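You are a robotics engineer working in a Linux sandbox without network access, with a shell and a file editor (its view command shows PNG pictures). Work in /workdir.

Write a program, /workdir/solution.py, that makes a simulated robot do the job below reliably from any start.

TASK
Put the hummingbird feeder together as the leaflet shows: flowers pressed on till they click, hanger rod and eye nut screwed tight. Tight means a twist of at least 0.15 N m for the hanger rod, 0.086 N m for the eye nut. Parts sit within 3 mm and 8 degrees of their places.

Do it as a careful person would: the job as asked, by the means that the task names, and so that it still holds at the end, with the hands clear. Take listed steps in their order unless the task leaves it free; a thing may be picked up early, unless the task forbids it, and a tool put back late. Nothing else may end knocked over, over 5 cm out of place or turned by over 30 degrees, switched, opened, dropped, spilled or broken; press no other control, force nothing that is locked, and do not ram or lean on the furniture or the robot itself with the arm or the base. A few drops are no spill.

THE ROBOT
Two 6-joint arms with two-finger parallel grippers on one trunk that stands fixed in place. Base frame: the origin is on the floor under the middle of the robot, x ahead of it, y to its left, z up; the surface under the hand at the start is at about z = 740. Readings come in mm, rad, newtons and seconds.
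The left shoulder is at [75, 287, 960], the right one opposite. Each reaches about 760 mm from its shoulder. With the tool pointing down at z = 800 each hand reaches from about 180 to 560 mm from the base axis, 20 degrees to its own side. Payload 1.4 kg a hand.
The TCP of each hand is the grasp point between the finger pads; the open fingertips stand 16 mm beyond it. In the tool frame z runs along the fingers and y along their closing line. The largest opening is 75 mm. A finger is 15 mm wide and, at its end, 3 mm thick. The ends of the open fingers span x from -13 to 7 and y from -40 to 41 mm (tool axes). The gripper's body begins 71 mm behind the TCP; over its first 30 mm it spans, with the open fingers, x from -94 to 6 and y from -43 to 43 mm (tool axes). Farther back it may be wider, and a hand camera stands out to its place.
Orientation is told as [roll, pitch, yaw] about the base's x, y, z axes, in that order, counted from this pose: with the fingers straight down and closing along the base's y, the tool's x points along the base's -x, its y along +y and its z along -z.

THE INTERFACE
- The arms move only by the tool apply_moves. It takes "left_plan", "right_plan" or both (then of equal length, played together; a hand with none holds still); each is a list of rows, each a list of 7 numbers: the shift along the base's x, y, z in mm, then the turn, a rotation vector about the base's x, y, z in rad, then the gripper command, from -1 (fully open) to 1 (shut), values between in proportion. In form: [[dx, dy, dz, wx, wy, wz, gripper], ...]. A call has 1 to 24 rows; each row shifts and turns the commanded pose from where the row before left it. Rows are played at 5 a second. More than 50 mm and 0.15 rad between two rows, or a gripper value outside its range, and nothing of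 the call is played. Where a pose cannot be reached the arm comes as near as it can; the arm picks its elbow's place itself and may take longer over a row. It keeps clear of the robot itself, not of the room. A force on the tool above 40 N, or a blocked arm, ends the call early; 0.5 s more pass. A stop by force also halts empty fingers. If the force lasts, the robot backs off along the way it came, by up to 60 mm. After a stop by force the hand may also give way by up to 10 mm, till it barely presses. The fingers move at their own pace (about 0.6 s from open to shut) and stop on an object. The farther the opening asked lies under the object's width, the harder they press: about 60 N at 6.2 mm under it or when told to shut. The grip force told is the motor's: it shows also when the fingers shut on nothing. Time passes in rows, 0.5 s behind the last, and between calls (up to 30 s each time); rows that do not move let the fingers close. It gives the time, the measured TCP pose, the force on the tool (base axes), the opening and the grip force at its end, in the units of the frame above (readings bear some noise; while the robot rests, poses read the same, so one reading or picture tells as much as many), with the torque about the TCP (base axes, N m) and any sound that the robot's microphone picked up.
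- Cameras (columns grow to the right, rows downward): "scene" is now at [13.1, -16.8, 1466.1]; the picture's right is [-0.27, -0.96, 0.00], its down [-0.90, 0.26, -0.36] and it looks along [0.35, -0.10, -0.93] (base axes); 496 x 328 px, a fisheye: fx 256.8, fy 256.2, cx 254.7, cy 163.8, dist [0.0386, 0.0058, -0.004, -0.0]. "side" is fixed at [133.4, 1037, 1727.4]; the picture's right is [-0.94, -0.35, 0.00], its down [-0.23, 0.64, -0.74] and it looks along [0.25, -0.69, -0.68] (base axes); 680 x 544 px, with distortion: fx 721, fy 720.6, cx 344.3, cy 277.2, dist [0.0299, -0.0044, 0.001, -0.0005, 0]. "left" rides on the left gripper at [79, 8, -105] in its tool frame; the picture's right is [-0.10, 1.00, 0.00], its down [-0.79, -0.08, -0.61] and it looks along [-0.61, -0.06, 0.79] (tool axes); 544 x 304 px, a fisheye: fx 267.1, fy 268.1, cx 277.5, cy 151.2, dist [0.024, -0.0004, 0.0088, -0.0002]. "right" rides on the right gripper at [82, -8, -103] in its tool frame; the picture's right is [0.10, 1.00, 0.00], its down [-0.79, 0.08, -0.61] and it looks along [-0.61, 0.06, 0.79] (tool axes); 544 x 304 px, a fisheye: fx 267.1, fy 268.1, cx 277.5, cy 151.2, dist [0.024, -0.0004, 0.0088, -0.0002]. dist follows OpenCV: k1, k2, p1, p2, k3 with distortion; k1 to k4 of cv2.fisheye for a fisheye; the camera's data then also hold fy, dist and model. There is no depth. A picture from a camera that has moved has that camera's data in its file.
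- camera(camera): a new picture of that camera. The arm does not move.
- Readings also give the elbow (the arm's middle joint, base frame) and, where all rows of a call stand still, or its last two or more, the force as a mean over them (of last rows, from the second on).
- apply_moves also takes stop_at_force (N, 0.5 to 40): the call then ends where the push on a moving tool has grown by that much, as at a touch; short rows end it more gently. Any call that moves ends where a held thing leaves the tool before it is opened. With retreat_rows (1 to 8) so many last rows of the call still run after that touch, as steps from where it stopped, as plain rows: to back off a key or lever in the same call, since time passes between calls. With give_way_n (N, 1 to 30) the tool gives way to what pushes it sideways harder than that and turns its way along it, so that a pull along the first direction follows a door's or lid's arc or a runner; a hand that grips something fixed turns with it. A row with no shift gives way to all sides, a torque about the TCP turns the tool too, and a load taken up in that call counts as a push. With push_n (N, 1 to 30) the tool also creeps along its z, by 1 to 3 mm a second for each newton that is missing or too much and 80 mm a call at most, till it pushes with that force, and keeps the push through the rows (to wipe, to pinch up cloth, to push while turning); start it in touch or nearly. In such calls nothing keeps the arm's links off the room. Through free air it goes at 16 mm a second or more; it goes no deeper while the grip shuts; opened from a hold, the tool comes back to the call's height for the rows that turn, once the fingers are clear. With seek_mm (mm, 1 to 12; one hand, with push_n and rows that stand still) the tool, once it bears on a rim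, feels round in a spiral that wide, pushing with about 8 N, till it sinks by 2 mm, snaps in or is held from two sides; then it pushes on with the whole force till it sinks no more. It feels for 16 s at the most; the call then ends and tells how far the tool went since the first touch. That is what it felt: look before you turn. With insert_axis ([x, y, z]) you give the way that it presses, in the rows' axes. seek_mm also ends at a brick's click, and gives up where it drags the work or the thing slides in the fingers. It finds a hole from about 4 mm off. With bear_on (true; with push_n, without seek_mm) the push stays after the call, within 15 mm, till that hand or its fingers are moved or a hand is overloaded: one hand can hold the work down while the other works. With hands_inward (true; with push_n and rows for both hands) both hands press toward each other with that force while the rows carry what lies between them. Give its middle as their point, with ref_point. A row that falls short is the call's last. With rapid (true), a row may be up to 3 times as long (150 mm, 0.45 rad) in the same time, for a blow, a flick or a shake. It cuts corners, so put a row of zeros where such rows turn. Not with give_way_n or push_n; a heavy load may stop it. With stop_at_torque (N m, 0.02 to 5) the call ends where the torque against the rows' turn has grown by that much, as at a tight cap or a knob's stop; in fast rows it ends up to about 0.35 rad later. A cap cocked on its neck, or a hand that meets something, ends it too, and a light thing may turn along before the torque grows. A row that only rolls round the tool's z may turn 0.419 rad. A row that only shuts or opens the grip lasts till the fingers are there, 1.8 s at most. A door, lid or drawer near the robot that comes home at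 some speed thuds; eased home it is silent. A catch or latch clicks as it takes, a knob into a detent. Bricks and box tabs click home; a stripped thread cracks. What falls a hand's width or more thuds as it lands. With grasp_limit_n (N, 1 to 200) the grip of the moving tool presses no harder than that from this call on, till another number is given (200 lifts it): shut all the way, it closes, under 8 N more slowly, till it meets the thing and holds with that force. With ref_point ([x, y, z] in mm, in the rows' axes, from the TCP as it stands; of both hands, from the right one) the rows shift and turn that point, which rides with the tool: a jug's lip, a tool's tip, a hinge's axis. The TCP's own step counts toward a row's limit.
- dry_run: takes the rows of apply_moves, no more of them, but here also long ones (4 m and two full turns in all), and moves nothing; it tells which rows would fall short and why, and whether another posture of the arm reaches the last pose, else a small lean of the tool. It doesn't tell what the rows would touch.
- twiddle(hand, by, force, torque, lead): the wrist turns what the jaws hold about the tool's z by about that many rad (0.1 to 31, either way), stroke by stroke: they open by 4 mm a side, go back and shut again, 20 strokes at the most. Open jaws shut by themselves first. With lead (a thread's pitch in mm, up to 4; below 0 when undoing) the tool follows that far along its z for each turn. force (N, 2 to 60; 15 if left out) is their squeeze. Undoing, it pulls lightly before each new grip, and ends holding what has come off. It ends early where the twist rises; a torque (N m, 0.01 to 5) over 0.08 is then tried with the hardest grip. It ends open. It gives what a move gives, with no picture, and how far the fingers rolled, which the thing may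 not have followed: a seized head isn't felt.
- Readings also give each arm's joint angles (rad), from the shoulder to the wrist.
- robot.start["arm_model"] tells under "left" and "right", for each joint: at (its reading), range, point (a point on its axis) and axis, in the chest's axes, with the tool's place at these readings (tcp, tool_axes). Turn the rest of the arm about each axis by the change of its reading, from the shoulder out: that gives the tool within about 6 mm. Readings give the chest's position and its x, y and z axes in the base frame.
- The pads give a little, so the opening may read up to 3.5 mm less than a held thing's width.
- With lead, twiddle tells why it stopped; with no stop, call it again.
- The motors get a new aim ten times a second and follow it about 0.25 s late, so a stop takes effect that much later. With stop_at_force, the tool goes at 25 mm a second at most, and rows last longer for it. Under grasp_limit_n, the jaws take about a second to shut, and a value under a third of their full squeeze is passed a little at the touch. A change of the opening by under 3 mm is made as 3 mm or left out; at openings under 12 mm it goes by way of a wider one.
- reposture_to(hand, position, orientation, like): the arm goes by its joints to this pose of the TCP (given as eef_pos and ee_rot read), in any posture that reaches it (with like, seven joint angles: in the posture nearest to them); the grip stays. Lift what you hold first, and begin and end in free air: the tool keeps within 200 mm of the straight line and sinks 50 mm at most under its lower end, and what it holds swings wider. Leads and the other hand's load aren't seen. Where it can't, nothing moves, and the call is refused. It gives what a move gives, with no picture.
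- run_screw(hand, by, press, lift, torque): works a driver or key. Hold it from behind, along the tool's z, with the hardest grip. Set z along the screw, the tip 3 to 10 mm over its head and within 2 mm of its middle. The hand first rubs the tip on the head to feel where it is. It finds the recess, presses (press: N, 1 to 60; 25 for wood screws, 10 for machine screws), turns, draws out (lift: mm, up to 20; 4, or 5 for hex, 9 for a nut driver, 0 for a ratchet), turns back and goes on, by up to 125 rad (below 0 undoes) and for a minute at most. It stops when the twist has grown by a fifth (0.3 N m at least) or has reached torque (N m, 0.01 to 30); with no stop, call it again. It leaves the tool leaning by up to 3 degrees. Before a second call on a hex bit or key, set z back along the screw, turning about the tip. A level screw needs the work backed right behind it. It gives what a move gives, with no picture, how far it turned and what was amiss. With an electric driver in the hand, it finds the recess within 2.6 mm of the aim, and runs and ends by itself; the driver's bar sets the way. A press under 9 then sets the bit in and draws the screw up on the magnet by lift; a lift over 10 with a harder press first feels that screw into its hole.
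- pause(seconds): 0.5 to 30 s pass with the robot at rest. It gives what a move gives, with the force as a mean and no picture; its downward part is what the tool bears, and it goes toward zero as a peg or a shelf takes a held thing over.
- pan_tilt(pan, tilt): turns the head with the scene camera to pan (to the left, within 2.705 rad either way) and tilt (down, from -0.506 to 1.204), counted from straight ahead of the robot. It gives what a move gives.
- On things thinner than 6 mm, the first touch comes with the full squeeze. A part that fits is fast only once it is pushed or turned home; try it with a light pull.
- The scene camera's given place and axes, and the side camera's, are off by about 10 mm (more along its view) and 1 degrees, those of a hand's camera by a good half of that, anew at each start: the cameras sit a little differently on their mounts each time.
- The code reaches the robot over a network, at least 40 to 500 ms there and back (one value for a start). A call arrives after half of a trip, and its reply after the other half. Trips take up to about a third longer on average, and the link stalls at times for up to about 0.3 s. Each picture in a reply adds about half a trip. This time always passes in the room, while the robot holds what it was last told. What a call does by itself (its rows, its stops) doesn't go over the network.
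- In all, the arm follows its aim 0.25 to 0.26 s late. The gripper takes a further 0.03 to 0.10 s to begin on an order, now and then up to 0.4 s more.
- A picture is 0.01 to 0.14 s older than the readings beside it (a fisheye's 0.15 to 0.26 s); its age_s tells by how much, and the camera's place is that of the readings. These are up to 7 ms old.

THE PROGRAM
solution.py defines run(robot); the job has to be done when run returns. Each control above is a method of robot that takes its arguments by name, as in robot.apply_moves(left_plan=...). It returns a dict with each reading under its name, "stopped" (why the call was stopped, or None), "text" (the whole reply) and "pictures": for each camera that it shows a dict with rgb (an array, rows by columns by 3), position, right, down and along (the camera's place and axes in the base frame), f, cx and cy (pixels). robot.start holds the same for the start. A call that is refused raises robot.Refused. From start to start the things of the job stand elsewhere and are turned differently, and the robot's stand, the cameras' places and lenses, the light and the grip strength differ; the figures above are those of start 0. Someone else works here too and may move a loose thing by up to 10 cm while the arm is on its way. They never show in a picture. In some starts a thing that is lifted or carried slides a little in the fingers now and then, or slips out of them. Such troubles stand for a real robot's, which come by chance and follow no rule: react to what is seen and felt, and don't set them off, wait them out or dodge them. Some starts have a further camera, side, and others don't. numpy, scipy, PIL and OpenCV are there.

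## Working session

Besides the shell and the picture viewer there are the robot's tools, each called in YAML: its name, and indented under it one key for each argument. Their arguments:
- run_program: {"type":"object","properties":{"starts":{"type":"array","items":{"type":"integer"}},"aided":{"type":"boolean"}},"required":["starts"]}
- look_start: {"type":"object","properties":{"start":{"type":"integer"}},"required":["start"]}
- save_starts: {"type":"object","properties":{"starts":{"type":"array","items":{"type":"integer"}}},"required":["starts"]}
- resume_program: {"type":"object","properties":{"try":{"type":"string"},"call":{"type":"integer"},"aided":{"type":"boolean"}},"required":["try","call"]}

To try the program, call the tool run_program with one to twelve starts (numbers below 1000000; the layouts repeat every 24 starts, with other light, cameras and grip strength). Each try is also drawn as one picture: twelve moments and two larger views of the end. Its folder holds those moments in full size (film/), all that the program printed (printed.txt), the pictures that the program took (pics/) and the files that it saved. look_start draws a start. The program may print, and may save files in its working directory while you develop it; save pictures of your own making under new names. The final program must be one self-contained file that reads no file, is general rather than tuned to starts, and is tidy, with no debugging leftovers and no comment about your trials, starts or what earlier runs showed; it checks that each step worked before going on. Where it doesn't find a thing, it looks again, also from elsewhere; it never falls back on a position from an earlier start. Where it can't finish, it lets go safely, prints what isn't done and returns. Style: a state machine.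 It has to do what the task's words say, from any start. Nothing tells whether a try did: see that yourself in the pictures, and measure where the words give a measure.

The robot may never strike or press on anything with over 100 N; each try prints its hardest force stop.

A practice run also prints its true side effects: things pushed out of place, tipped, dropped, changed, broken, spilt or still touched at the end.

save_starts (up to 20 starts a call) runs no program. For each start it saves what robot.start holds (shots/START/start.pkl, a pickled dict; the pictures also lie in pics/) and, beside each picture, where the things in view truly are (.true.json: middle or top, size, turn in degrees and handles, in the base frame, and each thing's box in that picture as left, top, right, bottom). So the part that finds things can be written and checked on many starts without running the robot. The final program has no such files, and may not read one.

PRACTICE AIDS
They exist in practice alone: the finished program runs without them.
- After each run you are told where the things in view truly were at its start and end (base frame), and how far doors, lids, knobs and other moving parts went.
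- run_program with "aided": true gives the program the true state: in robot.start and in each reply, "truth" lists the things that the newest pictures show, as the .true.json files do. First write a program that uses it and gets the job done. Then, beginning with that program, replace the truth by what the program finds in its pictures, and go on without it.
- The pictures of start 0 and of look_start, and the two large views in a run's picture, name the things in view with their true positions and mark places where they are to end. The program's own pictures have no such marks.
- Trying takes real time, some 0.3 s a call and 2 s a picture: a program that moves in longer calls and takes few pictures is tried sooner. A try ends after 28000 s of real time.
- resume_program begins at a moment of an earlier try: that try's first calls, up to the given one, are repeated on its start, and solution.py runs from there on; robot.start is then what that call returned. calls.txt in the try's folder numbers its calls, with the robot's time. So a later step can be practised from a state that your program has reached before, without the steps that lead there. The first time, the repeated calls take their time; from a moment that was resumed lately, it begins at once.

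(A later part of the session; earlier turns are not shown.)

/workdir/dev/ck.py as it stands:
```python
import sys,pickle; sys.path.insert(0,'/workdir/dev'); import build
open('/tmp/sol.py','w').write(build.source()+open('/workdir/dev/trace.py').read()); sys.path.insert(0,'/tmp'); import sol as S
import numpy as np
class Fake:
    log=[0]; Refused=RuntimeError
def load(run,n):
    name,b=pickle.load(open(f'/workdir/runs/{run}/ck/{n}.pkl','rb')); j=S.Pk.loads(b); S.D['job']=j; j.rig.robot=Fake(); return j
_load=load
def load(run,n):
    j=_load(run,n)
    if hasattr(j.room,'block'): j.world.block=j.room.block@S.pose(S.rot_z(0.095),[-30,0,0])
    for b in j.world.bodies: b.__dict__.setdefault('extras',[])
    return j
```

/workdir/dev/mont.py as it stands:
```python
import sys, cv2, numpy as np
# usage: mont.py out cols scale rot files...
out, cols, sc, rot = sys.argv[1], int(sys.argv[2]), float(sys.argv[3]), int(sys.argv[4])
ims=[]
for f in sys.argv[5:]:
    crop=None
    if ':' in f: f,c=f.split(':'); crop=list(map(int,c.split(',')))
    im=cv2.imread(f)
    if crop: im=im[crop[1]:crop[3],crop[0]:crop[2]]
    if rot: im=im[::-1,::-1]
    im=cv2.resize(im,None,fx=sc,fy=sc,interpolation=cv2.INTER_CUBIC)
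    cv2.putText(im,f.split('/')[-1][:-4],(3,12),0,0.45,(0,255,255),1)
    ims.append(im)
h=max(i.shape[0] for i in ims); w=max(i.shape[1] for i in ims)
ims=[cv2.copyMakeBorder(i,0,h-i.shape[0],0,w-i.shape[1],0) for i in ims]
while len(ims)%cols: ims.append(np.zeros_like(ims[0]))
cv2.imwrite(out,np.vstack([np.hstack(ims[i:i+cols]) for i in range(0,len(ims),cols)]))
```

```bash
cd /workdir && cat src/p3_parts.py; cat dev/trace.py; cat dev/build.py
```

```text
# ---------------------------------------------------------------- the parts

class Kind:
    """What is known of a part beforehand.

    The plain shape is round; the full one has the spokes, pegs or petals, which repeat by the period.
    The hull is a set of rings round it, each from an inner to an outer radius and from one height to another.
    Each rest is a tilt about x and the height of the part's origin when it lies so on the table.
    """

    def __init__(self, name, colour, hull, plain, full=None, period=0.0, rests=()):
        self.name, self.colour, self.hull, self.period = name, colour, np.array(hull, float), period
        self.plain, self.full = plain, full or plain
        self.rests = [(0.0, 0.0), *rests]
        self.radius, self.height = self.hull[:, 1].max(), self.hull[:, 3].max()
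        self.middle = UP * self.height / 2
        self.span = math.hypot(self.radius, self.height / 2)

    def on_side(self, rest):
        return 1 < self.rests[rest][0] < 2

    def distance(self, points):
        """How far points in the part's frame lie outside its hull."""
        r, z = np.hypot(points[..., :1], points[..., 1:2]), points[..., 2:]
        inner, outer, low, high = self.hull.T
        across, along = np.maximum(np.where(inner > 0, inner - r, -99), r - outer), np.maximum(low - z, z - high)
        outside = np.hypot(np.maximum(across, 0), np.maximum(along, 0))
        return (outside + np.minimum(np.maximum(across, along), 0)).min(-1)

    def cloud(self):
        """Points all over the hull."""
        return np.vstack([circle(r, int(r / 2.6) + 4, z) for inner, outer, low, high in self.hull
                          for r in np.linspace(inner, outer, int((outer - inner) / 18) + 2)
                          for z in np.linspace(low, high, int((high - low) / 18) + 2)])


class EyeNut(Kind):
    def distance(self, points):
        barrel = np.maximum(np.hypot(points[..., 0], points[..., 1]) - 10, abs(points[..., 2] - 7.6) - 7.6)
        eye = np.hypot(np.hypot(points[..., 0], points[..., 2] - 33) - 13.4, points[..., 1]) - 2.8
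        return np.minimum(barrel, eye)

    def cloud(self):
        return np.vstack([circle(10, 8), circle(10, 8, 15.2), act(EYE[0].T, circle(16.2, 12))])


def ring_of(count, profile, colour, T, flush=-1):
    return [Lathe(profile, colour, pose(rot_z(2 * PI * k / count)) @ T, flush) for k in range(count)]


PEG_CIRCLE = 44.0
HOOPS = [Lathe([(66.8, 0), (71.15, 0), (71.15, 8.45), (66.8, 8.45), (66.8, 0)], GREEN),
         Lathe([(90.8, 11.4), (93.9, 11.4), (96, 13.5), (96, 17.4), (93.9, 19.5), (90.8, 19.5), (88.7, 17.4),
                (88.7, 13.5), (90.8, 11.4)], GREEN)]
SPOKES = ring_of(8, [(2.6, 0), (2.6, 22.9)], GREEN, pose(rot_y(1.06), [71, 0, 3.3]))
LID = [Lathe([(4.24, 0), (65.9, 0), (65.9, 3), (11.9, 6), (11.9, 24), (4.24, 24), (4.24, 0)], RED)]
PEGS = ring_of(5, [(8.8, 2), (8.8, 8), (3.33, 8), (3.33, 13.6), (2.5, 14.6), (0, 14.6)], RED,
               pose(t=[PEG_CIRCLE, 0, 0]))
CALYX = [(3.3, 6), (3.3, 0), (7.87, 0), (7.87, 9.1), (12.3, 17.45)]
PETALS = ring_of(5, [(0, 17.45), (6.28, 17.45), (6.28, 18.3), (0, 18.3)], YELLOW, pose(t=[7.28, 0, 0]), 2)
BARREL = [Lathe([(4.17, 3), (4.17, 0), (9.85, 0), (9.85, 15.4), (4.6, 19), (0, 19)], BRASS)]
EYE = [Lathe(circle(2.7, 12)[[*range(12), 0], :2] + [13.5, 0], BRASS, pose(rot_x(PI / 2), [0, 0, 33]))]
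ROD_SOCKET = [Lathe([(30, 0), (30, 8), (13.5, 8)], -1)]
BLOCK = Box([-27, -27, 0], [87, 27, 14])

DISH = Kind("dish", RED, [(0, 73, 0, 24), (0, 64.4, 0, 36), (0, 4, 0, 73)], [
    Lathe([(0, 0), (46.6, 0), (63, 19.5)], -1),
    Lathe([(63, 19.5), (73, 19.8), (73, 23.7), (64.4, 23.7), (64.4, 35.6), (61.2, 35.6),
           (61.2, 20.1), (44.4, 3.9), (8.6, 3.9), (6.7, 35.8), (0, 35.8)], RED),
    Lathe([(0, 35.8), (4, 35.8), (4, 72), (3, 73), (0, 73)], BRASS)])
RING = Kind("perch ring", GREEN, [(66.8, 71.2, 0, 8.5), (88.7, 96, 11.4, 19.5)], HOOPS, HOOPS + SPOKES, PI / 4)
COVER = Kind("cover", RED, [(0, 66, 0, 6), (35, 53, 0, 11.5), (0, 11.9, 0, 24)], LID, LID + PEGS, 2 * PI / 5)
FLOWER = Kind("flower", YELLOW, [(0, 7.9, 0, 18.3), (0, 13.5, 13, 18.3)],
              [Lathe(CALYX + [(12.8, 17.5), (12.8, 18.3), (0, 18.3)], YELLOW)],
              [Lathe(CALYX + [(3.5, 17.5), (3.5, 18.4), (1.8, 18.4), (1.8, 10)], YELLOW, flush=6)] + PETALS,
              2 * PI / 5, [(PI, 18.3), (1.29, 7.56)])
ROD = Kind("hanger rod", BRASS, [(0, 13, 0, 22), (0, 4, 0, 105), (0, 9.9, 49.6, 51.8)], [
    Lathe([(4.2, 5), (4.2, 0), (13, 0), (13, 19.2), (3.95, 24.6), (3.95, 49.6), (9.85, 49.6), (9.85, 51.8), (2.9, 51.8),
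           (2.9, 104.2), (2.1, 105), (0, 105)], BRASS)], rests=[(1.67, 14.85)])
GUARD = Kind("rain guard", WHITE, [(0, 70, 0, 9), (0, 50, 0, 17), (0, 11.9, 0, 34)], [
    Lathe([(3.2, 15), (68, 0), (70.1, 0), (70.1, 2.7), (44.5, 13.8), (11.9, 18.6), (11.9, 34), (3.2, 34),
           (3.2, 15)], WHITE)])
MOAT = Kind("ant moat", GREEN, [(0, 23, 0, 23.2)], [
    Lathe([(3.4, 0), (20.75, 0), (22.9, 21.3), (19.7, 21.3), (18.75, 3.3), (8.07, 3.3), (8.07, 23.2), (3.4, 23.2),
           (3.4, 0)], GREEN)], rests=[(PI, 23.2), (1.47, 20.65)])
NUT = EyeNut("eye nut", BRASS, [(0, 10, 0, 49.2), (0, 16.2, 22, 44)], BARREL + EYE, period=PI, rests=[(1.798, 13.17)])
KIT = [DISH, RING, COVER, FLOWER, FLOWER, FLOWER, FLOWER, FLOWER, ROD, GUARD, MOAT, NUT]


SHIFTING, TURNING, FITTING = range(3)
PAD_MIDDLE, PAD_END, PAD_CORNER, FINGERTIP = (0, 0), (1, 10.5), (3.9, 12.7), (6, 16)


class Hold:
    """A way to grasp a part: a point of it lies at a place (x, z) on the pads, with the fingers so far apart.

    The grade is the most exacting use that it is good for. Without a closing direction the fingers may close any way
    across the part's axis; slant is how far they may be askew for shifting the part. A hold at the pads' corners lies
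    so near the table that it is taken with the fingers resting there.
    """

    def __init__(self, grade, point, pad, width, closing=None, slant=0.0):
        self.grade, self.point, self.in_tool = grade, np.array(point, float), np.array([pad[0], 0.0, pad[1]])
        self.width, self.closing, self.slant, self.low = width, closing, slant, pad == PAD_CORNER


HOLDS = {
    DISH: [Hold(FITTING, 62 * UP, PAD_MIDDLE, 8)],
    RING: [Hold(FITTING, 92.35 * way + 15.4 * UP, (0.7, 7), 7.3, way) for way in circle(1, 16)[1::2]],
    COVER: [Hold(FITTING, 16 * UP, (1, 10), 23.8), Hold(TURNING, 20 * UP, PAD_END, 23.8)],
    FLOWER: [Hold(FITTING, 17.5 * UP, (0.6, 6), 26), Hold(TURNING, 17.5 * UP, PAD_END, 26),
             Hold(TURNING, 4 * UP, PAD_END, 15.7)],
    ROD: [Hold(FITTING, 50.7 * UP, PAD_MIDDLE, 19.7), Hold(TURNING, 72 * UP, PAD_MIDDLE, 5.8),
          Hold(TURNING, 80 * UP, PAD_END, 5.8, slant=0.3), Hold(TURNING, 14 * UP, (1, 9), 26, slant=0.2)],
    GUARD: [Hold(FITTING, 27 * UP, (1, 10), 23.8), Hold(TURNING, 30 * UP, PAD_END, 23.8)],
    MOAT: [Hold(FITTING, 20 * UP, (0.3, 3), 45.6), Hold(TURNING, 19 * UP, PAD_END, 45.6),
           Hold(TURNING, 9 * UP, PAD_END, 44.6)],
    NUT: [Hold(FITTING, 36 * UP, PAD_MIDDLE, 5.6, (0, 1, 0)), Hold(TURNING, 33 * UP, PAD_CORNER, 32.4, (1, 0, 0)),
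          Hold(TURNING, 7 * UP, (1, 10), 20, (1, 0, 0), 0.3),
          *(Hold(SHIFTING, 33 * UP, PAD_CORNER, 32.4, rot_y(angle)[:, 0]) for angle in (-0.4, 0.4)),
          Hold(SHIFTING, (0, -2, 24), PAD_CORNER, 50, UP, 0.1)]}


class Body:
    """One part. Its pose is told in the tool's frame while a hand holds it, else in the base frame."""

    def __init__(self, kind, slot):
        self.kind, self.slot = kind, slot
        self.T = None
        self.hand = None
        self.rest = int(kind is NUT)
        self.lost = True
        self.sure = False
        self.turn_known = False
        self.turn_matters = bool(kind.period)
        self.fitted = False
        self.buried = False
        self.socketed = kind is ROD
        self.extras = []

    def shape(self, detailed=True):
        own = self.kind.full + self.extras if detailed and self.turn_known else self.kind.plain
        return own + ROD_SOCKET * self.socketed

    def take_on(self, other, place):
        """Adds the shape of a part that stands fast and upright at this place on it."""
        T = pose(rot_z(azimuth(self.T[:3, :3].T @ other.T[:3, 0])), place)
        self.extras += [Lathe(lathe.profile, lathe.colour, M, lathe.flush) for lathe, M in placed(other.shape(), T)]
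        other.buried = True


# DEV-ONLY tracing
import pickle, time, traceback, os, functools
np.set_printoptions(precision=1,suppress=True,linewidth=200)
LIMIT=[1150,4200]
class Watchdog(Exception): pass
class Logged:
    def __init__(s, robot):
        s.t0 = time.time()
        s._r = robot; s.start = robot.start; s.Refused = robot.Refused; s.log = [('start', {}, s.slim(robot.start))]
    def slim(s, r):
        r = dict(r); r['pictures'] = {k: {a: b for a, b in p.items() if a != 'rgb'} for k, p in r.get('pictures', {}).items()}
        return r
    def __getattr__(s, n):
        if n.startswith('_'): raise AttributeError(n)
        f = getattr(s._r, n)
        def g(**kw):
            if len(s.log) > LIMIT[0] or time.time() - s.t0 > LIMIT[1]: raise Watchdog(f'watchdog after {len(s.log)} calls')
            r = f(**kw); s.log.append((n, kw, s.slim(r)))
            snd=[l for l in r['text'].split('\n') if n=='apply_moves' and not l.startswith(('left_','right_','chest','head ','t:','left joints','right joints','stop'))]
            if snd or r.get('stopped'): tr('   !!',snd,r.get('stopped'))
            return r
        return g
D={'job':None,'out':[],'base':0}
def ncall(): return len(D['job'].rig.robot.log)-1+D['base']
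def tr(*a):
    D['out'].append(f"{ncall():4d} "+' '.join(str(x) for x in a))
def short(b): return b.kind.name.split()[-1][:4]+(str(D['job'].world.bodies.index(b)-2) if b.kind is FLOWER else '')
def rel():
    j=D['job']; b=j.world.held()
    b=b or (j.step.body if j.step.body.fitted else None)
    if b is None or b is not j.step.body or j.step.support is None or (j.rest is not None and not b.fitted): return ''
    T=j.world.pose(b); p=T[:3,3]-j.step.place(0)
    return f"rel {p[0]:.2f} {p[1]:.2f} h {p[2]:.2f} tilt {T[0,2]*1e3:.0f} {T[1,2]*1e3:.0f}" if norm(p[:2])<30 else ''
def wrapm(cls,name,after):
    old=getattr(cls,name)
    @functools.wraps(old)
    def f(self,*a,**k):
        r=old(self,*a,**k); after(self,r,*a,**k); return r
    setattr(cls,name,f)
FITS=[]
wrapm(Sight,'fit',lambda s,r,view,cam,body,T,C: FITS.append((body,r)))
_study=Job.study
def study(self,view,first,any_rest):
    FITS.clear(); t=time.time(); r=_study(self,view,first,any_rest); d={}
    for b,f in FITS:
        if f.count and b in first: d.setdefault(b,[]).append(f)
    b=self.world.held()
    tr('  look',view.name,f'{time.time()-t:.1f}s',' '.join(f"{short(b)}:{v[0].score:.2f}/{v[0].count}/{v[0].surprise:.1f}"+('' if b in r else 'X') for b,v in d.items()),f'+{len(r)}',
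       'lost '+','.join(short(b) for b in self.world.bodies if b.lost) if any(b.lost for b in self.world.bodies) else '',
       f"inhand {b.T[:3,3]} {b.T[:3,2]*1e3}" if b else '',rel())
    return r
Job.study=study
def fz(a): return a.rig.reading.get(a.side+'_mean force',a.rig.reading[a.side+'_force'])
wrapm(Arm,'dip',lambda s,r,*a: tr('  dip',rel(),fz(s)))
wrapm(Arm,'settle',lambda s,r,goal,point,*a,**k: tr('  settled',difference(goal@pose(t=point),s.tool()@pose(t=point))*[1,1,1,1e3,1e3,1e3],rel()))
wrapm(Arm,'glide',lambda s,r,T,**k: tr('  glide',difference(T,s.tool())[:3],rel(),fz(s)) if k.get('force') is not None or k.get('free')==False else 0)
wrapm(Arm,'set_fingers',lambda s,r,*a: tr('  fingers',s.span,s.opening,s.rig.reading[s.side+'_gripper_force'],rel()))
wrapm(Arm,'push',lambda s,r,q,f: tr('  push %.0f'%norm(f),rel(),fz(s)) if norm(f) else 0)
TW=[]
wrapm(Arm,'swivel',lambda s,r,*a,**k: TW.append('%.2f(%.0f)'%(s.twist(),fz(s)[2])) if 'force' in k else 0)
wrapm(Job,'screw',lambda s,r: (tr('  twists',' '.join(TW),'turned %.1f'%s.step.thread.turned,rel()),TW.clear()))
wrapm(Planner,'choose_site',lambda s,r,*a: tr('  site',s.site))
wrapm(Planner,'berth',lambda s,r,*a: tr('  berth',r[0],r[1][:,2]*10))
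def state(name):
    old=getattr(Job,name)
    def f(self):
        g=self.grasp
        D['state']=name
        if name not in ('choose','make_room','screw') and not (name=='regrip' and self.step.thread and self.step.thread.turned>4): tr(name.upper(),short(self.body) if self.body else '',f"t={self.rig.reading['t']:.0f}",*((g.side,'rest',self.rest,'hold',g.hold.point,f'lean {math.acos(-g.R[2,2]):.2f} cant {g.R[2,1]:.2f} cost {g.cost:.1f}') if name in('pick','tow') else ()),self.draws if name=='tow' else '')
        if name in ('choose','press','fit','regrip','set_down','recover','leave'):
            r=self.rig.robot; n=ncall(); self.rig.robot=None; rd=self.rig.reading; self.rig.reading=r.slim(rd)
            os.makedirs('ck',exist_ok=True); pickle.dump((name,Pk.dumps(self)),open(f'ck/{n}.pkl','wb')); self.rig.robot=r
        try: return old(self)
        except Exception as e: tr('TROUBLE',repr(e)); raise
    f.__name__=name; setattr(Job,name,f)
class Pk:
    """pickles with this module's classes and constants by name"""
    @staticmethod
    def table():
        G=globals(); t={k:v for k,v in G.items() if isinstance(v,(type,Kind)) and (isinstance(v,Kind) or v.__module__==Job.__module__)}
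        t.update({f'hold {k.name} {i}':h for k,hs in HOLDS.items() for i,h in enumerate(hs)}); return t
    @staticmethod
    def dumps(o):
        import io,copyreg; ids={id(v):k for k,v in Pk.table().items()}; f=io.BytesIO()
        class P(pickle.Pickler):
            def persistent_id(s,x): return ids.get(id(x))
        P(f,2).dump(o); return f.getvalue()
    @staticmethod
    def loads(b):
        import io; t=Pk.table()
        class U(pickle.Unpickler):
            def persistent_load(s,k): return t.get(k)
        return U(io.BytesIO(b)).load()
for _n in ('survey','choose','find','pick','set_down','fit','press','screw','recover','inspect','make_room','find_feeder','regrip','leave','finish','tow'):
    if hasattr(Job,_n): state(_n)
RESUME=None
def run(robot):
    robot=Logged(robot); t0=time.time()
    try:
        if RESUME:
            name,b=pickle.load(open(RESUME[0],'rb')); job=D['job']=Pk.loads(b); job.rig.robot=robot; D['base']=int(RESUME[0].split('/')[-1][:-4])
            if hasattr(job.room,'block'): job.world.block=job.room.block@pose(rot_z(0.095),[-30,0,0]); del job.room.block
            job.survey=getattr(job,RESUME[1] or name)
        else: job=D['job']=Job(robot)
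        job.run()
    except Exception: tr(traceback.format_exc()); print(traceback.format_exc()[-500:])
    finally:
        tr('END t=%.0f'%D['job'].rig.reading['t'],' '.join(f'{short(b)}:{D["job"].world.pose(b)[:3,3]}' for b in D['job'].world.known() if b.kind is not FLOWER))
        pickle.dump(robot.log,open('log.pkl','wb')); open('trace.txt','w').write('\n'.join(D['out'])+'\n'); print(f'real {time.time()-t0:.0f}s cpu {time.process_time():.0f}s')
import glob,sys
def source(upto='z'): return ''.join(open(f).read() for f in sorted(glob.glob('/workdir/src/p*.py')) if f.split('/')[-1][:2]<=upto)
def module(upto='z'):
    open('/tmp/sol.py','w').write(source(upto)); sys.path.insert(0,'/tmp'); import sol; return sol
if __name__=='__main__':
    open('/workdir/solution.py','w').write(source()+''.join(open('/workdir/dev/'+f).read() for f in sys.argv[1:]))
```

```bash
cd /workdir && for s in 7 13; do echo == $s; cat runs/035_start$s/printed.txt | head -30; done; grep -n -E "^ *[0-9]+ (PICK|SET_DOWN|TROUBLE|FIND|INSPECT|TOW|RECOVER)" runs/035_start7/trace.txt | tail -50 | cut -c1-170
```

```text
== 7
Trouble: the flower is not to be seen where it should be.
GAVE UP flower [1] 421
Trouble: the ant moat is not to be seen where it should be.
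laid ant moat 477
Trouble: the ant moat is not to be seen where it should be.
Trouble: the ant moat is not to be seen where it should be.
righted ant moat 549
laid hanger rod 599
t(q, 2, 0).tolist())
  File "solution.py", line 1554, in call
    self.reading = getattr(self.robot, control)(**arguments)
                   ~~~~~~~~~~~~~~~~~~~~~~~~~~~~^^^^^^^^^^^^^
  File "solution.py", line 2502, in g
    if len(s.log) > LIMIT[0] or time.time() - s.t0 > LIMIT[1]: raise Watchdog(f'watchdog after {len(s.log)} calls')
                                                               ^^^^^^^^^^^^^^^^^^^^^^^^^^^^^^^^^^^^^^^^^^^^^^^^^^^^
<run_path>.Watchdog: watchdog after 621 calls

real 778s cpu 65s
== 13
GAVE UP flower [1] 421
Trouble: the ant moat is not to be seen where it should be.
Trouble: the ant moat is not to be seen where it should be.
Trouble: the ant moat is not to be seen where it should be.
Trouble: no hand can get at the ant moat.
Trouble: no hand can get at the ant moat.
Trouble: no hand can get at the ant moat.
Trouble: no hand can get at the ant moat.
GAVE UP ant moat [1] 560
laid hanger rod 605
t + 24]}, **options)
  File "solution.py", line 1554, in call
    self.reading = getattr(self.robot, control)(**arguments)
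                   ~~~~~~~~~~~~~~~~~~~~~~~~~~~~^^^^^^^^^^^^^
  File "solution.py", line 2502, in g
    if len(s.log) > LIMIT[0] or time.time() - s.t0 > LIMIT[1]: raise Watchdog(f'watchdog after {len(s.log)} calls')
                                                               ^^^^^^^^^^^^^^^^^^^^^^^^^^^^^^^^^^^^^^^^^^^^^^^^^^^^
<run_path>.Watchdog: watchdog after 621 calls

real 853s cpu 80s
183: 236 PICK flow2 t=348 right rest 2 hold [ 0.   0.  17.5] lean 0.10 cant 0.00 cost 0.4 
192: 251 SET_DOWN flow2 t=366 
199: 258 PICK flow2 t=376 right rest 2 hold [ 0.   0.  17.5] lean 0.10 cant 0.00 cost 0.4 
208: 271 SET_DOWN flow2 t=392 
215: 280 PICK flow2 t=404 right rest 2 hold [ 0.   0.  17.5] lean 0.10 cant 0.00 cost 0.4 
224: 290 SET_DOWN flow2 t=417 
231: 297 PICK flow2 t=427 right rest 2 hold [ 0.   0.  17.5] lean 0.10 cant 0.00 cost 0.4 
240: 312 SET_DOWN flow2 t=445 
247: 320 PICK flow2 t=456 right rest 2 hold [ 0.   0.  17.5] lean 0.10 cant 0.00 cost 0.4 
256: 331 SET_DOWN flow2 t=470 
263: 338 PICK flow2 t=480 right rest 2 hold [ 0.   0.  17.5] lean 0.10 cant 0.00 cost 0.4 
272: 348 SET_DOWN flow2 t=492 
279: 355 PICK flow2 t=503 right rest 2 hold [ 0.   0.  17.5] lean 0.10 cant 0.00 cost 0.4 
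288: 369 SET_DOWN flow2 t=520 
295: 376 PICK flow2 t=530 right rest 2 hold [ 0.   0.  17.5] lean 0.10 cant 0.00 cost 0.4 
304: 390 SET_DOWN flow2 t=547 
311: 398 PICK flow2 t=559 right rest 2 hold [ 0.   0.  17.5] lean 0.10 cant 0.00 cost 0.4 
320: 414 SET_DOWN flow2 t=579 
327: 421 PICK moat t=589 right rest 2 hold [ 0.  0. 20.] lean 0.60 cant 0.00 cost 1.4 
330: 427 TROUBLE Trouble('the ant moat is not to be seen where it should be')
331: 427 RECOVER moat t=598 
334: 430 PICK moat t=602 right rest 2 hold [0. 0. 9.] lean 0.60 cant 0.00 cost 1.7 
343: 442 SET_DOWN moat t=619 
350: 451 PICK moat t=638 right rest 1 hold [0. 0. 9.] lean 0.75 cant 0.00 cost 2.7 
360: 468 SET_DOWN moat t=672 
369: 479 FIND moat t=696 
371: 482 INSPECT moat t=702 
373: 485 PICK moat t=708 right rest 2 hold [0. 0. 9.] lean 0.60 cant 0.00 cost 2.0 
375: 487 TROUBLE Trouble('the ant moat is not to be seen where it should be')
376: 487 RECOVER moat t=714 
379: 490 FIND moat t=718 
381: 493 INSPECT moat t=723 
383: 495 PICK moat t=728 right rest 2 hold [0. 0. 9.] lean 0.60 cant 0.00 cost 2.0 
385: 497 TROUBLE Trouble('the ant moat is not to be seen where it should be')
386: 497 RECOVER moat t=734 
389: 500 FIND moat t=739 
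391: 504 INSPECT moat t=747 
393: 506 PICK moat t=753 right rest 2 hold [0. 0. 9.] lean 0.80 cant 0.00 cost 2.3 
402: 518 SET_DOWN moat t=772 
409: 526 PICK moat t=790 right rest 0 hold [ 0.  0. 20.] lean 0.55 cant 0.00 cost 1.6 
418: 540 SET_DOWN moat t=814 
425: 549 INSPECT rod t=836 
427: 553 PICK rod t=848 left rest 0 hold [ 0.   0.  50.7] lean 0.80 cant 0.00 cost 1.9 
437: 566 SET_DOWN rod t=867 
444: 575 PICK rod t=887 left rest 1 hold [ 0.  0. 14.] lean 0.65 cant 0.00 cost 2.1 
453: 590 SET_DOWN rod t=912 
462: 601 FIND rod t=935 
464: 604 INSPECT rod t=941 
466: 607 PICK rod t=946 left rest 0 hold [ 0.  0. 14.] lean 0.95 cant 0.00 cost 3.6 
474: 620 TROUBLE Watchdog('watchdog after 621 calls')
```

```bash
cd /workdir && cat src/p5_sight.py
```

```text
# ---------------------------------------------------------------- finding and following the parts

GRID = 4.0
PLANE = np.stack(np.meshgrid(np.arange(-120, 1000, GRID), np.arange(-880, 880, GRID), indexing="ij"), -1)
WITHIN_REACH = ((np.hypot(PLANE[..., 0] - 60, abs(PLANE[..., 1]) - 300) < 840)
                & ((PLANE[..., 0] > 195) | (abs(PLANE[..., 1]) > 460)))
RESTING = np.array([1, 1, 0, 0, 0, 0])
FIRM = np.array([0, 0, 0.1, 0.002, 0.002, 0])
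SPIN = np.array([0, 0, 0, 0, 0, 1])
SLIDE = np.array([2, 0.3, 3, 0.02, 0.1, 0.03])
GOOD_FIT = 0.5


def table_map(view, camera, image, height):
    """An image seen from straight above, for what lies at this height over the table; 0 where it is hidden."""
    uv = view.project(act(inv(camera), np.dstack([PLANE, np.full(PLANE.shape[:2], TABLE_Z + height)])))
    return sample(image, uv) * view.shows(uv)


def from_above(camera, spot):
    """Whether a camera looks down on a spot steeply enough to tell how far off it is."""
    return unit(camera[:3, 3] - [*spot, TABLE_Z])[2] > 0.45


def mean_over(image, mask):
    return cv2.filter2D(np.float32(image), -1, np.float32(mask) / mask.sum(), borderType=cv2.BORDER_CONSTANT)


def offsets(extent):
    steps = np.arange(-int(extent / GRID), int(extent / GRID) + 1) * GRID
    return np.stack(np.meshgrid(steps, steps, indexing="ij"), -1)


def band(inner, outer):
    distance = np.linalg.norm(offsets(outer), axis=-1)
    return (distance >= inner) & (distance <= outer)


class Sight:
    """Turns pictures into knowledge of the world."""

    def __init__(self, world):
        self.world = world
        self.disproved = []
        self.table_colour = dict.fromkeys(("scene", *SIDES), np.log([103.0, 148.0, 147.0]))

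    def view(self, name, picture, opening=None):
        view = View(picture, self.table_colour[name])
        view.name, self.table_colour[name] = name, view.table_colour
        if name not in SIDES:
            view.told = pose(np.array([picture[axis] for axis in ("right", "down", "along")]).T, picture["position"])
            self.world.P[World.HEAD, World.HEAD] += np.diag([1.0] * 3 + [0.002 ** 2] * 3)
        elif opening is not None:
            hide_hand(view, inv(self.world.chains[name].mount()), opening)
        return view

    def locate_camera(self, view, opening):
        """Finds the camera's place on the hand from the empty fingers."""
        world, side = self.world, view.name
        still = np.zeros((6, len(world.P)))
        mount = world.chains[side].mount(), world.rows(world.mount_slot(side), np.eye(6))
        T, H = world.relative(mount, (pose(), still))
        fit = Fit(view, lambda now: finger_outline(view, now, opening), T, H @ world.P @ H.T)
        if fit.score > GOOD_FIT:
            world.absorb(H, fit.info, fit.pull)
        return fit.score > GOOD_FIT

    def around(self, camera, body, T):
        """The solids of the other things that may overlap this part in the picture."""
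        centre, solids = act(T, body.kind.middle), []
        if self.world.block is not None and not body.socketed:
            solids.append((BLOCK, inv(camera) @ self.world.block))
        for other in self.world.known():
            M = inv(camera) @ self.world.pose(other)
            middle = act(M, other.kind.middle)
            room = body.kind.span / norm(centre) + other.kind.span / norm(middle)
            apart = other is not body and not (other.buried and body.extras)
            if apart and norm(unit(middle) - unit(centre)) < 1.3 * room:
                solids += placed(other.shape(norm(middle) < 330), M)
        return solids

    def fit(self, view, camera, body, T, covariance):
        distance = norm(act(T, body.kind.middle))
        spacing = max(2 * distance / view.focal[0], body.kind.radius / 14)
        shape, others = body.shape(distance < 330 or body.kind is not FLOWER), self.around(camera, body, T)
        return Fit(view, lambda now: outline(view, shape, now, others, spacing), T, covariance)

    def observe(self, view, body, doubt=None):
        """Fits a part near where it is expected, with this further doubt, and learns from it if it is there.

        Returns True if it is, False if it is plainly not, and None if the picture can't tell.
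        """
        world = self.world
        camera = world.camera_frame(view)
        T, H = world.relative(camera, world.body_frame(body))
        further = np.zeros((6, 6)) if doubt is None else H @ doubt
        fit = self.fit(view, camera[0], body, T, H @ world.P @ H.T + further @ further.T)
        distance = norm(act(T, body.kind.middle))
        plain = distance < 330 and fit.count > 25
        if fit.score < GOOD_FIT or fit.surprise > 5.5:
            return False if plain else None
        world.absorb_fit(H, fit, doubt)
        body.sure |= plain and from_above(camera[0], world.pose(body)[:2, 3])
        if body.turn_matters and not body.turn_known and distance < (230 if body.kind is FLOWER else 380):
            self.find_turn(view, body)
        return True

    def find_turn(self, view, body):
        """Tries all turns of a part's spokes, pegs or petals against the picture."""
        kind, camera = body.kind, self.world.camera_frame(view)[0]
        T = inv(camera) @ self.world.pose(body)
        pixel = norm(T[:3, 3]) / view.focal[0]
        count = int(kind.period * 0.75 * kind.radius / (1.6 * pixel)) + 3
        angles = (np.arange(count) - count // 2) * kind.period / count
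        details = [lathe for lathe in kind.full + body.extras if norm(lathe.T[:2, 3]) > 1]
        others = self.around(camera, body, T) + placed([lathe for lathe in kind.full if lathe not in details], T)
        scores = np.zeros(count)
        for k, angle in enumerate(angles):
            turned = T @ pose(rot_z(angle))
            line = outline(view, details, turned, others, 2.5 * pixel)
            if len(line.points) > 15:
                offset, clear = find_edges(view, line, view.project(act(turned, line.points)), 1.6)
                scores[k] = np.mean(clear * np.exp(-0.5 * offset ** 2))
        if scores.max() > max(0.1, 1.6 * np.median(scores)):
            body.T = body.T @ pose(rot_z(angles[scores.argmax()]))
            body.turn_known = True
            self.world.blur(self.world.doubt([body], SPIN * kind.period / count, axes=body.T[:3, :3]))
            self.observe(view, body)

    def track(self, view, first=()):
        """Follows the given parts and the loose ones that are near enough; returns those that were seen."""
        world = self.world
        eye = inv(world.camera_frame(view)[0])
        sizes = {}
        for body in world.known():
            middle = act(eye @ world.pose(body), body.kind.middle)
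            size = view.focal[0] * body.kind.span / norm(middle)
            inside = (abs(view.project(middle) - view.size / 2) < view.size / 2 + size).all()
            if inside and (body in first or not body.fitted and (size > 11 or view.name not in SIDES)):
                sizes[body] = size * (1 + body.sure) * (1 + 2 * (body in first))
        near = sorted(sizes, key=sizes.get, reverse=True)
        seen = [body for body in near if self.follow(view, body)]
        built = [body for body in near if body in world.built()]
        if not set(built) & set(seen) and any(self.follow_feeder(view, body, 9) for body in built):
            seen += [body for body in built if self.follow(view, body)]
        return seen

    def follow_feeder(self, view, body, spread):
        """Finds a fitted part again though all that is built may have been pushed about so far."""
        return self.observe(view, body, self.world.doubt(self.world.built(), spread * (RESTING + 0.01 * SPIN)))

    def follow(self, view, body):
        """Finds a part again though it may have slid in the fingers or been pushed; a loose one may get lost."""
        world = self.world
        if body.hand:
            return any(self.observe(view, body, world.doubt([body], spread * SLIDE, np.zeros(3))) for spread in (1, 3))
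        if body.fitted:
            return self.follow_feeder(view, body, 1)
        lying = abs(body.T[2, 2]) < 0.5
        if lying and not body.sure and norm(world.camera_frame(view)[0][:3, 3] - body.T[:3, 3]) < 330:
            body.lost = True
            self.search(view, [body])
            body.lost = False
        for spread in (1, 9):
            pushed = world.doubt([body], spread * (RESTING + SPIN * (0.03 if lying else 0.01)))
            seen = self.observe(view, body, np.hstack([pushed, world.hand_doubt(view.name)]))
            if seen is not False:
                return seen
            body.turn_known = body.kind is NUT
        self.give_up(body)
        return False

    def give_up(self, body):
        """Notes that a loose part is not where it was thought to be."""
        body.lost = True
        if not body.sure:
            self.disproved.append(act(body.T, body.kind.middle)[:2])

    def seeds(self, view, camera, body):
        """Places on the table, within the arms' reach, that have this part's colour and size."""
        kind = body.kind
        height = 12 if kind.radius < 30 else min(20, 0.6 * kind.height)
        own, wood, ground = (table_map(view, camera, image, height) for image in (
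            view.colour[kind.colour], view.colour[WOOD], view.colour[TABLE] + view.glare * (kind.colour != WHITE)))
        patch = band(66, 96) if kind is RING else band(0, 0.9 * min(kind.radius, 13 if kind is NUT else 99))
        rim = band(1.2 * kind.radius + 4, 1.2 * kind.radius + 24)
        match = (mean_over(own, patch) - 0.6 * mean_over(own, rim)) * (mean_over(ground + wood, rim) > 0.35)
        if kind.colour in (YELLOW, BRASS):
            on_wood = mean_over(wood, band(12, 24))
            match *= (on_wood > 0.25) if body.socketed else (on_wood < 0.25) & (mean_over(wood, patch) < 0.12)
        match *= WITHIN_REACH
        peaks = (match > 0.12) & (match == cv2.dilate(match, np.uint8(band(0, max(22, kind.radius)))))
        return PLANE[peaks][np.argsort(-match[peaks])[:10]]

    def guess(self, view, camera, body, spot, rest, turn):
        """The score and pose of a part if it lies in this way at about this spot."""
        kind, eye = body.kind, inv(camera)
        tilt, height = kind.rests[rest]
        R = rot_z(turn) @ rot_x(tilt)
        core = R @ UP * 12
        T = eye @ pose(R, [spot[0] - core[0], spot[1] - core[1], TABLE_Z + height + 5 * body.socketed])
        H = self.world.camera_frame(view)[1][2]
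        G = both(eye[:3, :3]) @ lever(-core) * [5, 5, 0.5 + math.sqrt(H @ self.world.P @ H), 0.01, 0.01, 0.2]
        fit = self.fit(view, camera, body, T, G @ G.T)
        T = nudged(T, fit.step)
        covered, brightness = overlap(view, body.shape(), T, self.around(camera, body, T), kind)
        score = (fit.score * min(1, fit.count / 14) + covered) / 2
        if kind is FLOWER:
            score *= np.clip(1.15 + 2 * brightness, 0.55, 1)
        seen = camera @ T
        R = rot_z(rotvec(seen[:3, :3] @ R.T)[2]) @ R
        return score, pose(R, [*seen[:2, 3], TABLE_Z + height + 5 * body.socketed]), rest

    def options(self, view, camera, body, any_rest):
        """The likely poses of a lost part in the picture, each with its score."""
        kind = body.kind
        body.turn_known = kind is NUT
        ways = [(rest, k * PI / 6) for rest in (range(len(kind.rests)) if any_rest else [body.rest])
                for k in range(12 if kind.on_side(rest) else 6 if kind is NUT else 1)]
        for spot in self.seeds(view, camera, body):
            near = norm(camera[:3, 3] - [*spot, TABLE_Z]) < 380
            disproved = not near and any(norm(spot - other) < 25 for other in self.disproved)
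            if from_above(camera, spot) and not disproved and not self.taken(camera, spot, kind):
                score, T, rest = max((self.guess(view, camera, body, spot, *way) for way in ways), key=lambda g: g[0])
                if score > (0.6 if kind is GUARD else 0.5 if near or kind.colour != BRASS else 0.33):
                    yield score, T, rest, kind

    def search(self, view, bodies, any_rest=False):
        """Looks all over the picture for lost parts, the least mistakable first; returns those that were found."""
        found = []
        for kinds in ((DISH,), (RING, COVER, GUARD, MOAT), (ROD,), (FLOWER, NUT)):
            camera = self.world.camera_frame(view)[0]
            wanted = {body.kind: body for body in bodies if body.kind in kinds}.values()
            options = [option for body in wanted for option in self.options(view, camera, body, any_rest)]
            for _, T, rest, kind in sorted(options, key=lambda option: -option[0]):
                body = next((b for b in bodies if b.kind is kind and b.lost), None)
                if body and not self.taken(camera, act(T, kind.middle)[:2], kind):
                    self.adopt(view, body, T, rest)
                    found.append(body)
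        return found

    def adopt(self, view, body, T, rest):
        world = self.world
        world.place(body, T, 25 * RESTING + FIRM)
        body.rest, body.sure, body.turn_known = rest, False, body.kind is NUT
        if abs(T[2, 2]) < 0.5 or body.kind is NUT:
            world.blur(world.doubt([body], [0, 0, 0.3, 0.01, 0.01, 0.2]))
            world.blur(world.doubt([body], 0.1 * SPIN, axes=T[:3, :3]))
        seen, H = world.relative(world.camera_frame(view), world.body_frame(body))
        world.require(skew(unit(seen[:3, 3])) @ H[:3], np.zeros(3), norm(seen[:3, 3]) / view.focal[0])
        self.observe(view, body)

    def taken(self, camera, spot, kind):
        """Whether a known part stands at this spot or covers it in the picture."""
        sight_line = np.linspace([*spot, TABLE_Z + 12], camera[:3, 3], 200)
        for other in self.world.known():
            T = self.world.pose(other)
            gap = norm(act(T, other.kind.middle)[:2] - spot)
            if not other.hand and gap < max(22, 0.8 * min(kind.radius, other.kind.radius) + 0.5 * other.kind.radius):
                return True
            if other.kind.colour in (kind.colour, BRASS) and other.kind.distance(act(inv(T), sight_line)).min() < 4:
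                return True
        return False
```

```bash
cd /workdir && for f in runs/0{19,20,21,22,23,24,25,26,27,28,32,33,34}_*/trace.txt; do if grep -q "left the tool" $f; then echo "== $f"; grep -n -B40 "left the tool" $f | grep -E "PICK|FIT|SET_DOWN|left the tool" | tail -4 | cut -c1-140; fi; done 2>/dev/null; ls runs | grep -E "^0(19|2[0-8]|3[234])" | wc -l
```

```text
== runs/019_start7/trace.txt
33-  54 PICK ring t=86 left rest None hold [-35.3 -85.3  15.4] lean 0.00 cant 0.00 cost 0.0
42-  65 FIT ring t=101
43:  66    !! ['heard: thud'] stopped in row 9 (left hand): the held thing left the tool; the commanded pose is now the measured one
44:  66 TROUBLE Trouble('the left arm was stopped: stopped in row 9 (left hand): the held thing left the tool; the commanded pose is now the
== runs/020_start13/trace.txt
498- 788 SET_DOWN nut t=1517
505- 795 PICK nut t=1529 left rest 1 hold [ 0.  0. 33.] lean 0.05 cant 0.00 cost 0.4
513: 806    !! [] stopped in row 8 (left hand): the held thing left the tool; the commanded pose is now the measured one
514: 806 TROUBLE Trouble('the left arm was stopped: stopped in row 8 (left hand): the held thing left the tool; the commanded pose is now th
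== runs/020_start23/trace.txt
335- 536 PICK nut t=1000 left rest 0 hold [ 0.  0. 33.] lean 0.90 cant 0.00 cost 3.3
345- 553 SET_DOWN nut t=1028
347: 554    !! ['heard: thud'] stopped in row 9 (left hand): the held thing left the tool; the commanded pose is now the measured one
348: 554 TROUBLE Trouble('the left arm was stopped: stopped in row 9 (left hand): the held thing left the tool; the commanded pose is now th
== runs/021_start11/trace.txt
316- 509 PICK guar t=954 left rest None hold [ 0.  0. 27.] lean 0.00 cant 0.00 cost 0.0
325- 522 FIT guar t=973
326: 523    !! [] stopped in row 6 (left hand): the held thing left the tool; the commanded pose is now the measured one
327: 523 TROUBLE Trouble('the left arm was stopped: stopped in row 6 (left hand): the held thing left the tool; the commanded pose is now th
== runs/021_start9/trace.txt
72- 106 PICK ring t=184 left rest None hold [-35.3  85.3  15.4] lean 0.00 cant 0.00 cost 0.0
81- 121 FIT ring t=205
82: 122    !! [] stopped in row 7 (left hand): the held thing left the tool; the commanded pose is now the measured one
83: 122 TROUBLE Trouble('the left arm was stopped: stopped in row 7 (left hand): the held thing left the tool; the commanded pose is now the
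== runs/023_start73/trace.txt
34-  52 PICK dish t=85 left rest 0 hold [ 0.  0. 62.] lean 0.20 cant 0.00 cost 0.1
43-  63 SET_DOWN dish t=102
45:  64    !! [] stopped in row 9 (left hand): the held thing left the tool; the commanded pose is now the measured one
46:  65 TROUBLE Trouble('stopped in row 9 (left hand): the held thing left the tool; the commanded pose is now the measured one')
== runs/023_start80/trace.txt
298- 487 PICK guar t=1074 left rest None hold [ 0.  0. 27.] lean 0.00 cant 0.00 cost 0.0
305: 499    !! [] stopped in row 9 (left hand): the held thing left the tool; the commanded pose is now the measured one
306: 500 TROUBLE Trouble('stopped in row 9 (left hand): the held thing left the tool; the commanded pose is now the measured one')
== runs/023_start88/trace.txt
504- 747 PICK nut t=1466 left rest 1 hold [ 0. -2. 24.] lean 0.85 cant 0.00 cost 3.6
514- 765 SET_DOWN nut t=1502
516: 766    !! [] stopped in row 5 (left hand): the held thing left the tool; the commanded pose is now the measured one
517: 767 TROUBLE Trouble('stopped in row 5 (left hand): the held thing left the tool; the commanded pose is now the measured one')
== runs/032_start189/trace.txt
65- 101 PICK ring t=189 left rest None hold [-35.3  85.3  15.4] lean 0.00 cant 0.00 cost 0.0 
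74- 114 FIT ring t=211 
75: 115    !! ['heard: thud'] stopped in row 8 (left hand): the held thing left the tool; the commanded pose is now the measured one
76: 116 TROUBLE Trouble('stopped in row 8 (left hand): the held thing left the tool; the commanded pose is now the measured one')
== runs/032_start22/trace.txt
314- 533 SET_DOWN rod t=830 
321- 541 PICK rod t=846 left rest None hold [ 0.   0.  50.7] lean 0.00 cant 0.00 cost 0.0 
330: 559    !! [] stopped in row 9 (left hand): the held thing left the tool; the commanded pose is now the measured one
331: 560 TROUBLE Trouble('stopped in row 9 (left hand): the held thing left the tool; the commanded pose is now the measured one')
== runs/032_start73/trace.txt
67- 100 PICK cove t=162 left rest None hold [ 0.  0. 16.] lean 0.00 cant 0.00 cost 0.0 
76- 114 FIT cove t=181 
77: 115    !! [] stopped in row 5 (left hand): the held thing left the tool; the commanded pose is now the measured one
78: 116 TROUBLE Trouble('stopped in row 5 (left hand): the held thing left the tool; the commanded pose is now the measured one')
== runs/032_start82/trace.txt
355- 569 PICK nut t=1055 left rest 0 hold [ 0.  0. 33.] lean 0.90 cant 0.00 cost 4.8 
365- 584 SET_DOWN nut t=1084 
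367: 585    !! [] stopped in row 5 (left hand): the held thing left the tool; the commanded pose is now the measured one
368: 586 TROUBLE Trouble('stopped in row 5 (left hand): the held thing left the tool; the commanded pose is now the measured one')
== runs/032_start88/trace.txt
42-  69 FIT ring t=120 
51-  81 PICK cove t=144 right rest None hold [ 0.  0. 16.] lean 0.00 cant 0.00 cost 0.0 
58:  93    !! [] stopped in row 7 (right hand): the held thing left the tool; the commanded pose is now the measured one
59:  94 TROUBLE Trouble('stopped in row 7 (right hand): the held thing left the tool; the commanded pose is now the measured one')
== runs/033_start253/trace.txt
17-  31 PICK dish t=60 right rest 0 hold [ 0.  0. 62.] lean 0.10 cant 0.00 cost 0.0 
26-  48 SET_DOWN dish t=94 
28:  49    !! [] stopped in row 7 (right hand): the held thing left the tool; the commanded pose is now the measured one
29:  50 TROUBLE Trouble('stopped in row 7 (right hand): the held thing left the tool; the commanded pose is now the measured one')
== runs/034_start267/trace.txt
230- 357 PICK rod t=764 left rest None hold [ 0.   0.  50.7] lean 0.00 cant 0.00 cost 0.0 
240- 370 FIT rod t=787 
241: 371    !! [] stopped in row 6 (left hand): the held thing left the tool; the commanded pose is now the measured one
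242: 372 TROUBLE Trouble('stopped in row 6 (left hand): the held thing left the tool; the commanded pose is now the measured one')
== runs/034_start278/trace.txt
246- 380 SET_DOWN rod t=718 
253- 388 PICK rod t=737 left rest None hold [ 0.   0.  50.7] lean 0.00 cant 0.00 cost 0.0 
261: 401    !! [] stopped in row 8 (left hand): the held thing left the tool; the commanded pose is now the measured one
262: 402 TROUBLE Trouble('stopped in row 8 (left hand): the held thing left the tool; the commanded pose is now the measured one')
75
```

```bash
cd /workdir && sed -n 369,402p runs/035_start7/trace.txt | cut -c1-170; sed -n 460,476p runs/035_start7/trace.txt | cut -c1-170; ls runs/035_start7/pics | tail -40 | tr '\n' ' '
```

```text
 479 FIND moat t=696 
 482   look scene 0.8s  +10   
 482 INSPECT moat t=702 
 485   look right 0.0s moat:0.87/104/1.2 +4   
 485 PICK moat t=708 right rest 2 hold [0. 0. 9.] lean 0.60 cant 0.00 cost 2.0 
 487   look right 0.1s moat:0.37/134/0.8X +0 lost moat  
 487 TROUBLE Trouble('the ant moat is not to be seen where it should be')
 487 RECOVER moat t=714 
 489   glide [0.3 0.1 5.7]  [1.8, -2.0, -1.8]
 490   look right 0.3s  +0 lost moat  
 490 FIND moat t=718 
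 493   look scene 0.8s  +11   
 493 INSPECT moat t=723 
 495   look right 0.0s moat:0.89/104/0.8 +4   
 495 PICK moat t=728 right rest 2 hold [0. 0. 9.] lean 0.60 cant 0.00 cost 2.0 
 497   look right 0.1s moat:0.29/125/1.1X +2 lost moat  
 497 TROUBLE Trouble('the ant moat is not to be seen where it should be')
 497 RECOVER moat t=734 
 499   glide [ 1.5 -0.6  7.8]  [2.7, -0.5, -1.9]
 500   look right 0.4s  +1 lost moat  
 500 FIND moat t=739 
 504   look scene 0.9s  +10   
 504 INSPECT moat t=747 
 506   look right 0.0s moat:0.87/102/0.9 +4   
 506 PICK moat t=753 right rest 2 hold [0. 0. 9.] lean 0.80 cant 0.00 cost 2.3 
 508   look right 0.0s moat:0.58/112/1.2 +3   
 511   look right 0.0s moat:0.58/111/1.2 +2   
 512   glide [-0.  -1.   0.5]  [-2.2, 0.9, 2.6]
 513   look right 0.1s moat:0.40/110/1.0X +1 lost moat  
 515   settled [ 0.7  0.1 -0.8  4.5  0.2  4.8] 
 516   fingers 0.0 42.5 36.1 
 517   glide [-1.1  1.8  1. ]  [-0.5, 0.7, -3.6]
 518   look right 0.0s moat:0.53/74/0.5 +2  inhand [-5.5  0.1  5.4] [717.   -0.2 697.1] 
 518 SET_DOWN moat t=772 
 600   glide [-2.9 -1.5 -4.2]  [-0.5, 0.1, -2.6]
 601   look left 0.3s  +1 lost rod  
 601 FIND rod t=935 
 604   look scene 0.7s  +11   
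 604 INSPECT rod t=941 
 607   look left 1.4s rod:0.12/171/1.9 +3   
 607 PICK rod t=946 left rest 0 hold [ 0.  0. 14.] lean 0.95 cant 0.00 cost 3.6 
 609   look left 0.0s rod:0.74/194/1.4 +2   
 612   look left 0.0s rod:0.64/221/1.7 +2   
 613   glide [ 0.1 -0.2 -0.1]  [-1.7, -0.5, 2.0]
 614   look left 0.0s rod:0.70/182/1.5 +2   
 618   settled [ 0.4  0.1 -1.   3.7 -0.2 -2.5] 
 619   fingers 0.0 25.0 36.6 
 620    !! [] stopped in row 8 (left hand): the held thing left the tool; the commanded pose is now the measured one
 620 TROUBLE Watchdog('watchdog after 621 calls')
 620 Traceback (most recent call last):
  File "solution.py", line 2590, in run
605_left.json 605_left.png 607_left.json 607_left.png 610_left.json 610_left.png 612_left.json 612_left.png 614_left.json 614_left.png 618_left.json 618_left.png 622_left.json 622_left.png 628_left.json 628_left.png 632_left.json 632_left.png 635_left.json 635_left.png 637_left.json 637_left.png 643_left.json 643_left.png 646_left.json 646_left.png 653_left.json 653_left.png 655_left.json 655_left.png 658_scene.json 658_scene.png 661_left.json 661_left.png 663_left.json 663_left.png 666_left.json 666_left.png 668_left.json 668_left.png 
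```

```bash
cd /workdir && cat dev/pics.py; cat dev/ovl.py; python dev/pics.py 2 1.5 - 035_start7:485,487,511,513
```

```text
# usage: pics.py cols scale crop(x0,y0,x1,y1|-) run:call,call ...  -> /tmp/m.png
import sys,os,subprocess; sys.path.insert(0,'/workdir/dev'); import replay
fs=[]
for a in sys.argv[4:]:
    run,ns=a.split(':'); L=replay.load('/workdir/runs/'+run)
    for n in ns.split(','):
        (c,p),=L[int(n)][2]['pictures'].items(); fs.append(p['file']+('' if sys.argv[3]=='-' else ':'+sys.argv[3]))
if os.path.exists('/tmp/m.png'): os.remove('/tmp/m.png')
subprocess.run(['python','/workdir/dev/mont.py','/tmp/m.png',sys.argv[1],sys.argv[2],'0']+fs)
# usage: ovl.py out half scale run:call:name[:bodyidx] ...   overlay of the model at a checkpoint on its newest picture
import sys,glob,json,cv2,pickle; sys.path.insert(0,'/workdir/dev')
from ck import *
def getview(j,run,n):
    L=pickle.load(open(f'/workdir/runs/{run}/log.pkl','rb'))
    import replay
    L=replay.load(f'/workdir/runs/{run}'); base=getattr(getview,'base',0); i=n-base
    while L[i][0]!='camera': i-=1
    (c,p),=L[i][2]['pictures'].items(); p=replay.pic(p)
    return j.sight.view(c,p,j.arms[c].opening if c in S.SIDES else None)
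def draw(j,v,b,half,sc):
    cam=j.world.camera_frame(v); T,H=j.world.relative(cam,j.world.body_frame(b))
    f=j.sight.fit(v,cam[0],b,T,H@j.world.P@H.T+np.diag([.3]*3+[1e-4]*3)); T=S.nudged(T,f.step)
    c=v.project(S.act(T,b.kind.middle)); x0,y0=(c-half).astype(int)
    im=cv2.warpAffine(np.uint8(v.rgb[:,:,::-1]),np.float32([[sc,0,-x0*sc],[0,sc,-y0*sc]]),(2*half*sc,2*half*sc),flags=cv2.INTER_CUBIC)
    for p,m,bd in zip(v.project(S.act(T,f.line.points)),f.matched,f.line.border):
        cv2.circle(im,tuple(((p-[x0,y0])*sc).round().astype(int)),1,((0,255,0) if bd else (255,255,0)) if m>0.4 else ((0,0,255) if bd else (255,0,255)),-1)
    cv2.putText(im,'%.2f'%f.score,(3,14),0,0.5,(0,255,255),1); return im
if __name__=='__main__':
    half,sc=int(sys.argv[2]),int(sys.argv[3]); ims=[]
    for a in sys.argv[4:]:
        run,n,k=a.split(':'); j=load(run,int(n)); ims.append(draw(j,getview(j,run,int(n)),j.world.bodies[int(k)],half,sc))
    cols=min(len(ims),3)
    while len(ims)%cols: ims.append(ims[0]*0)
    cv2.imwrite(sys.argv[1],np.vstack([np.hstack(ims[i:i+cols]) for i in range(0,len(ims),cols)]))
```

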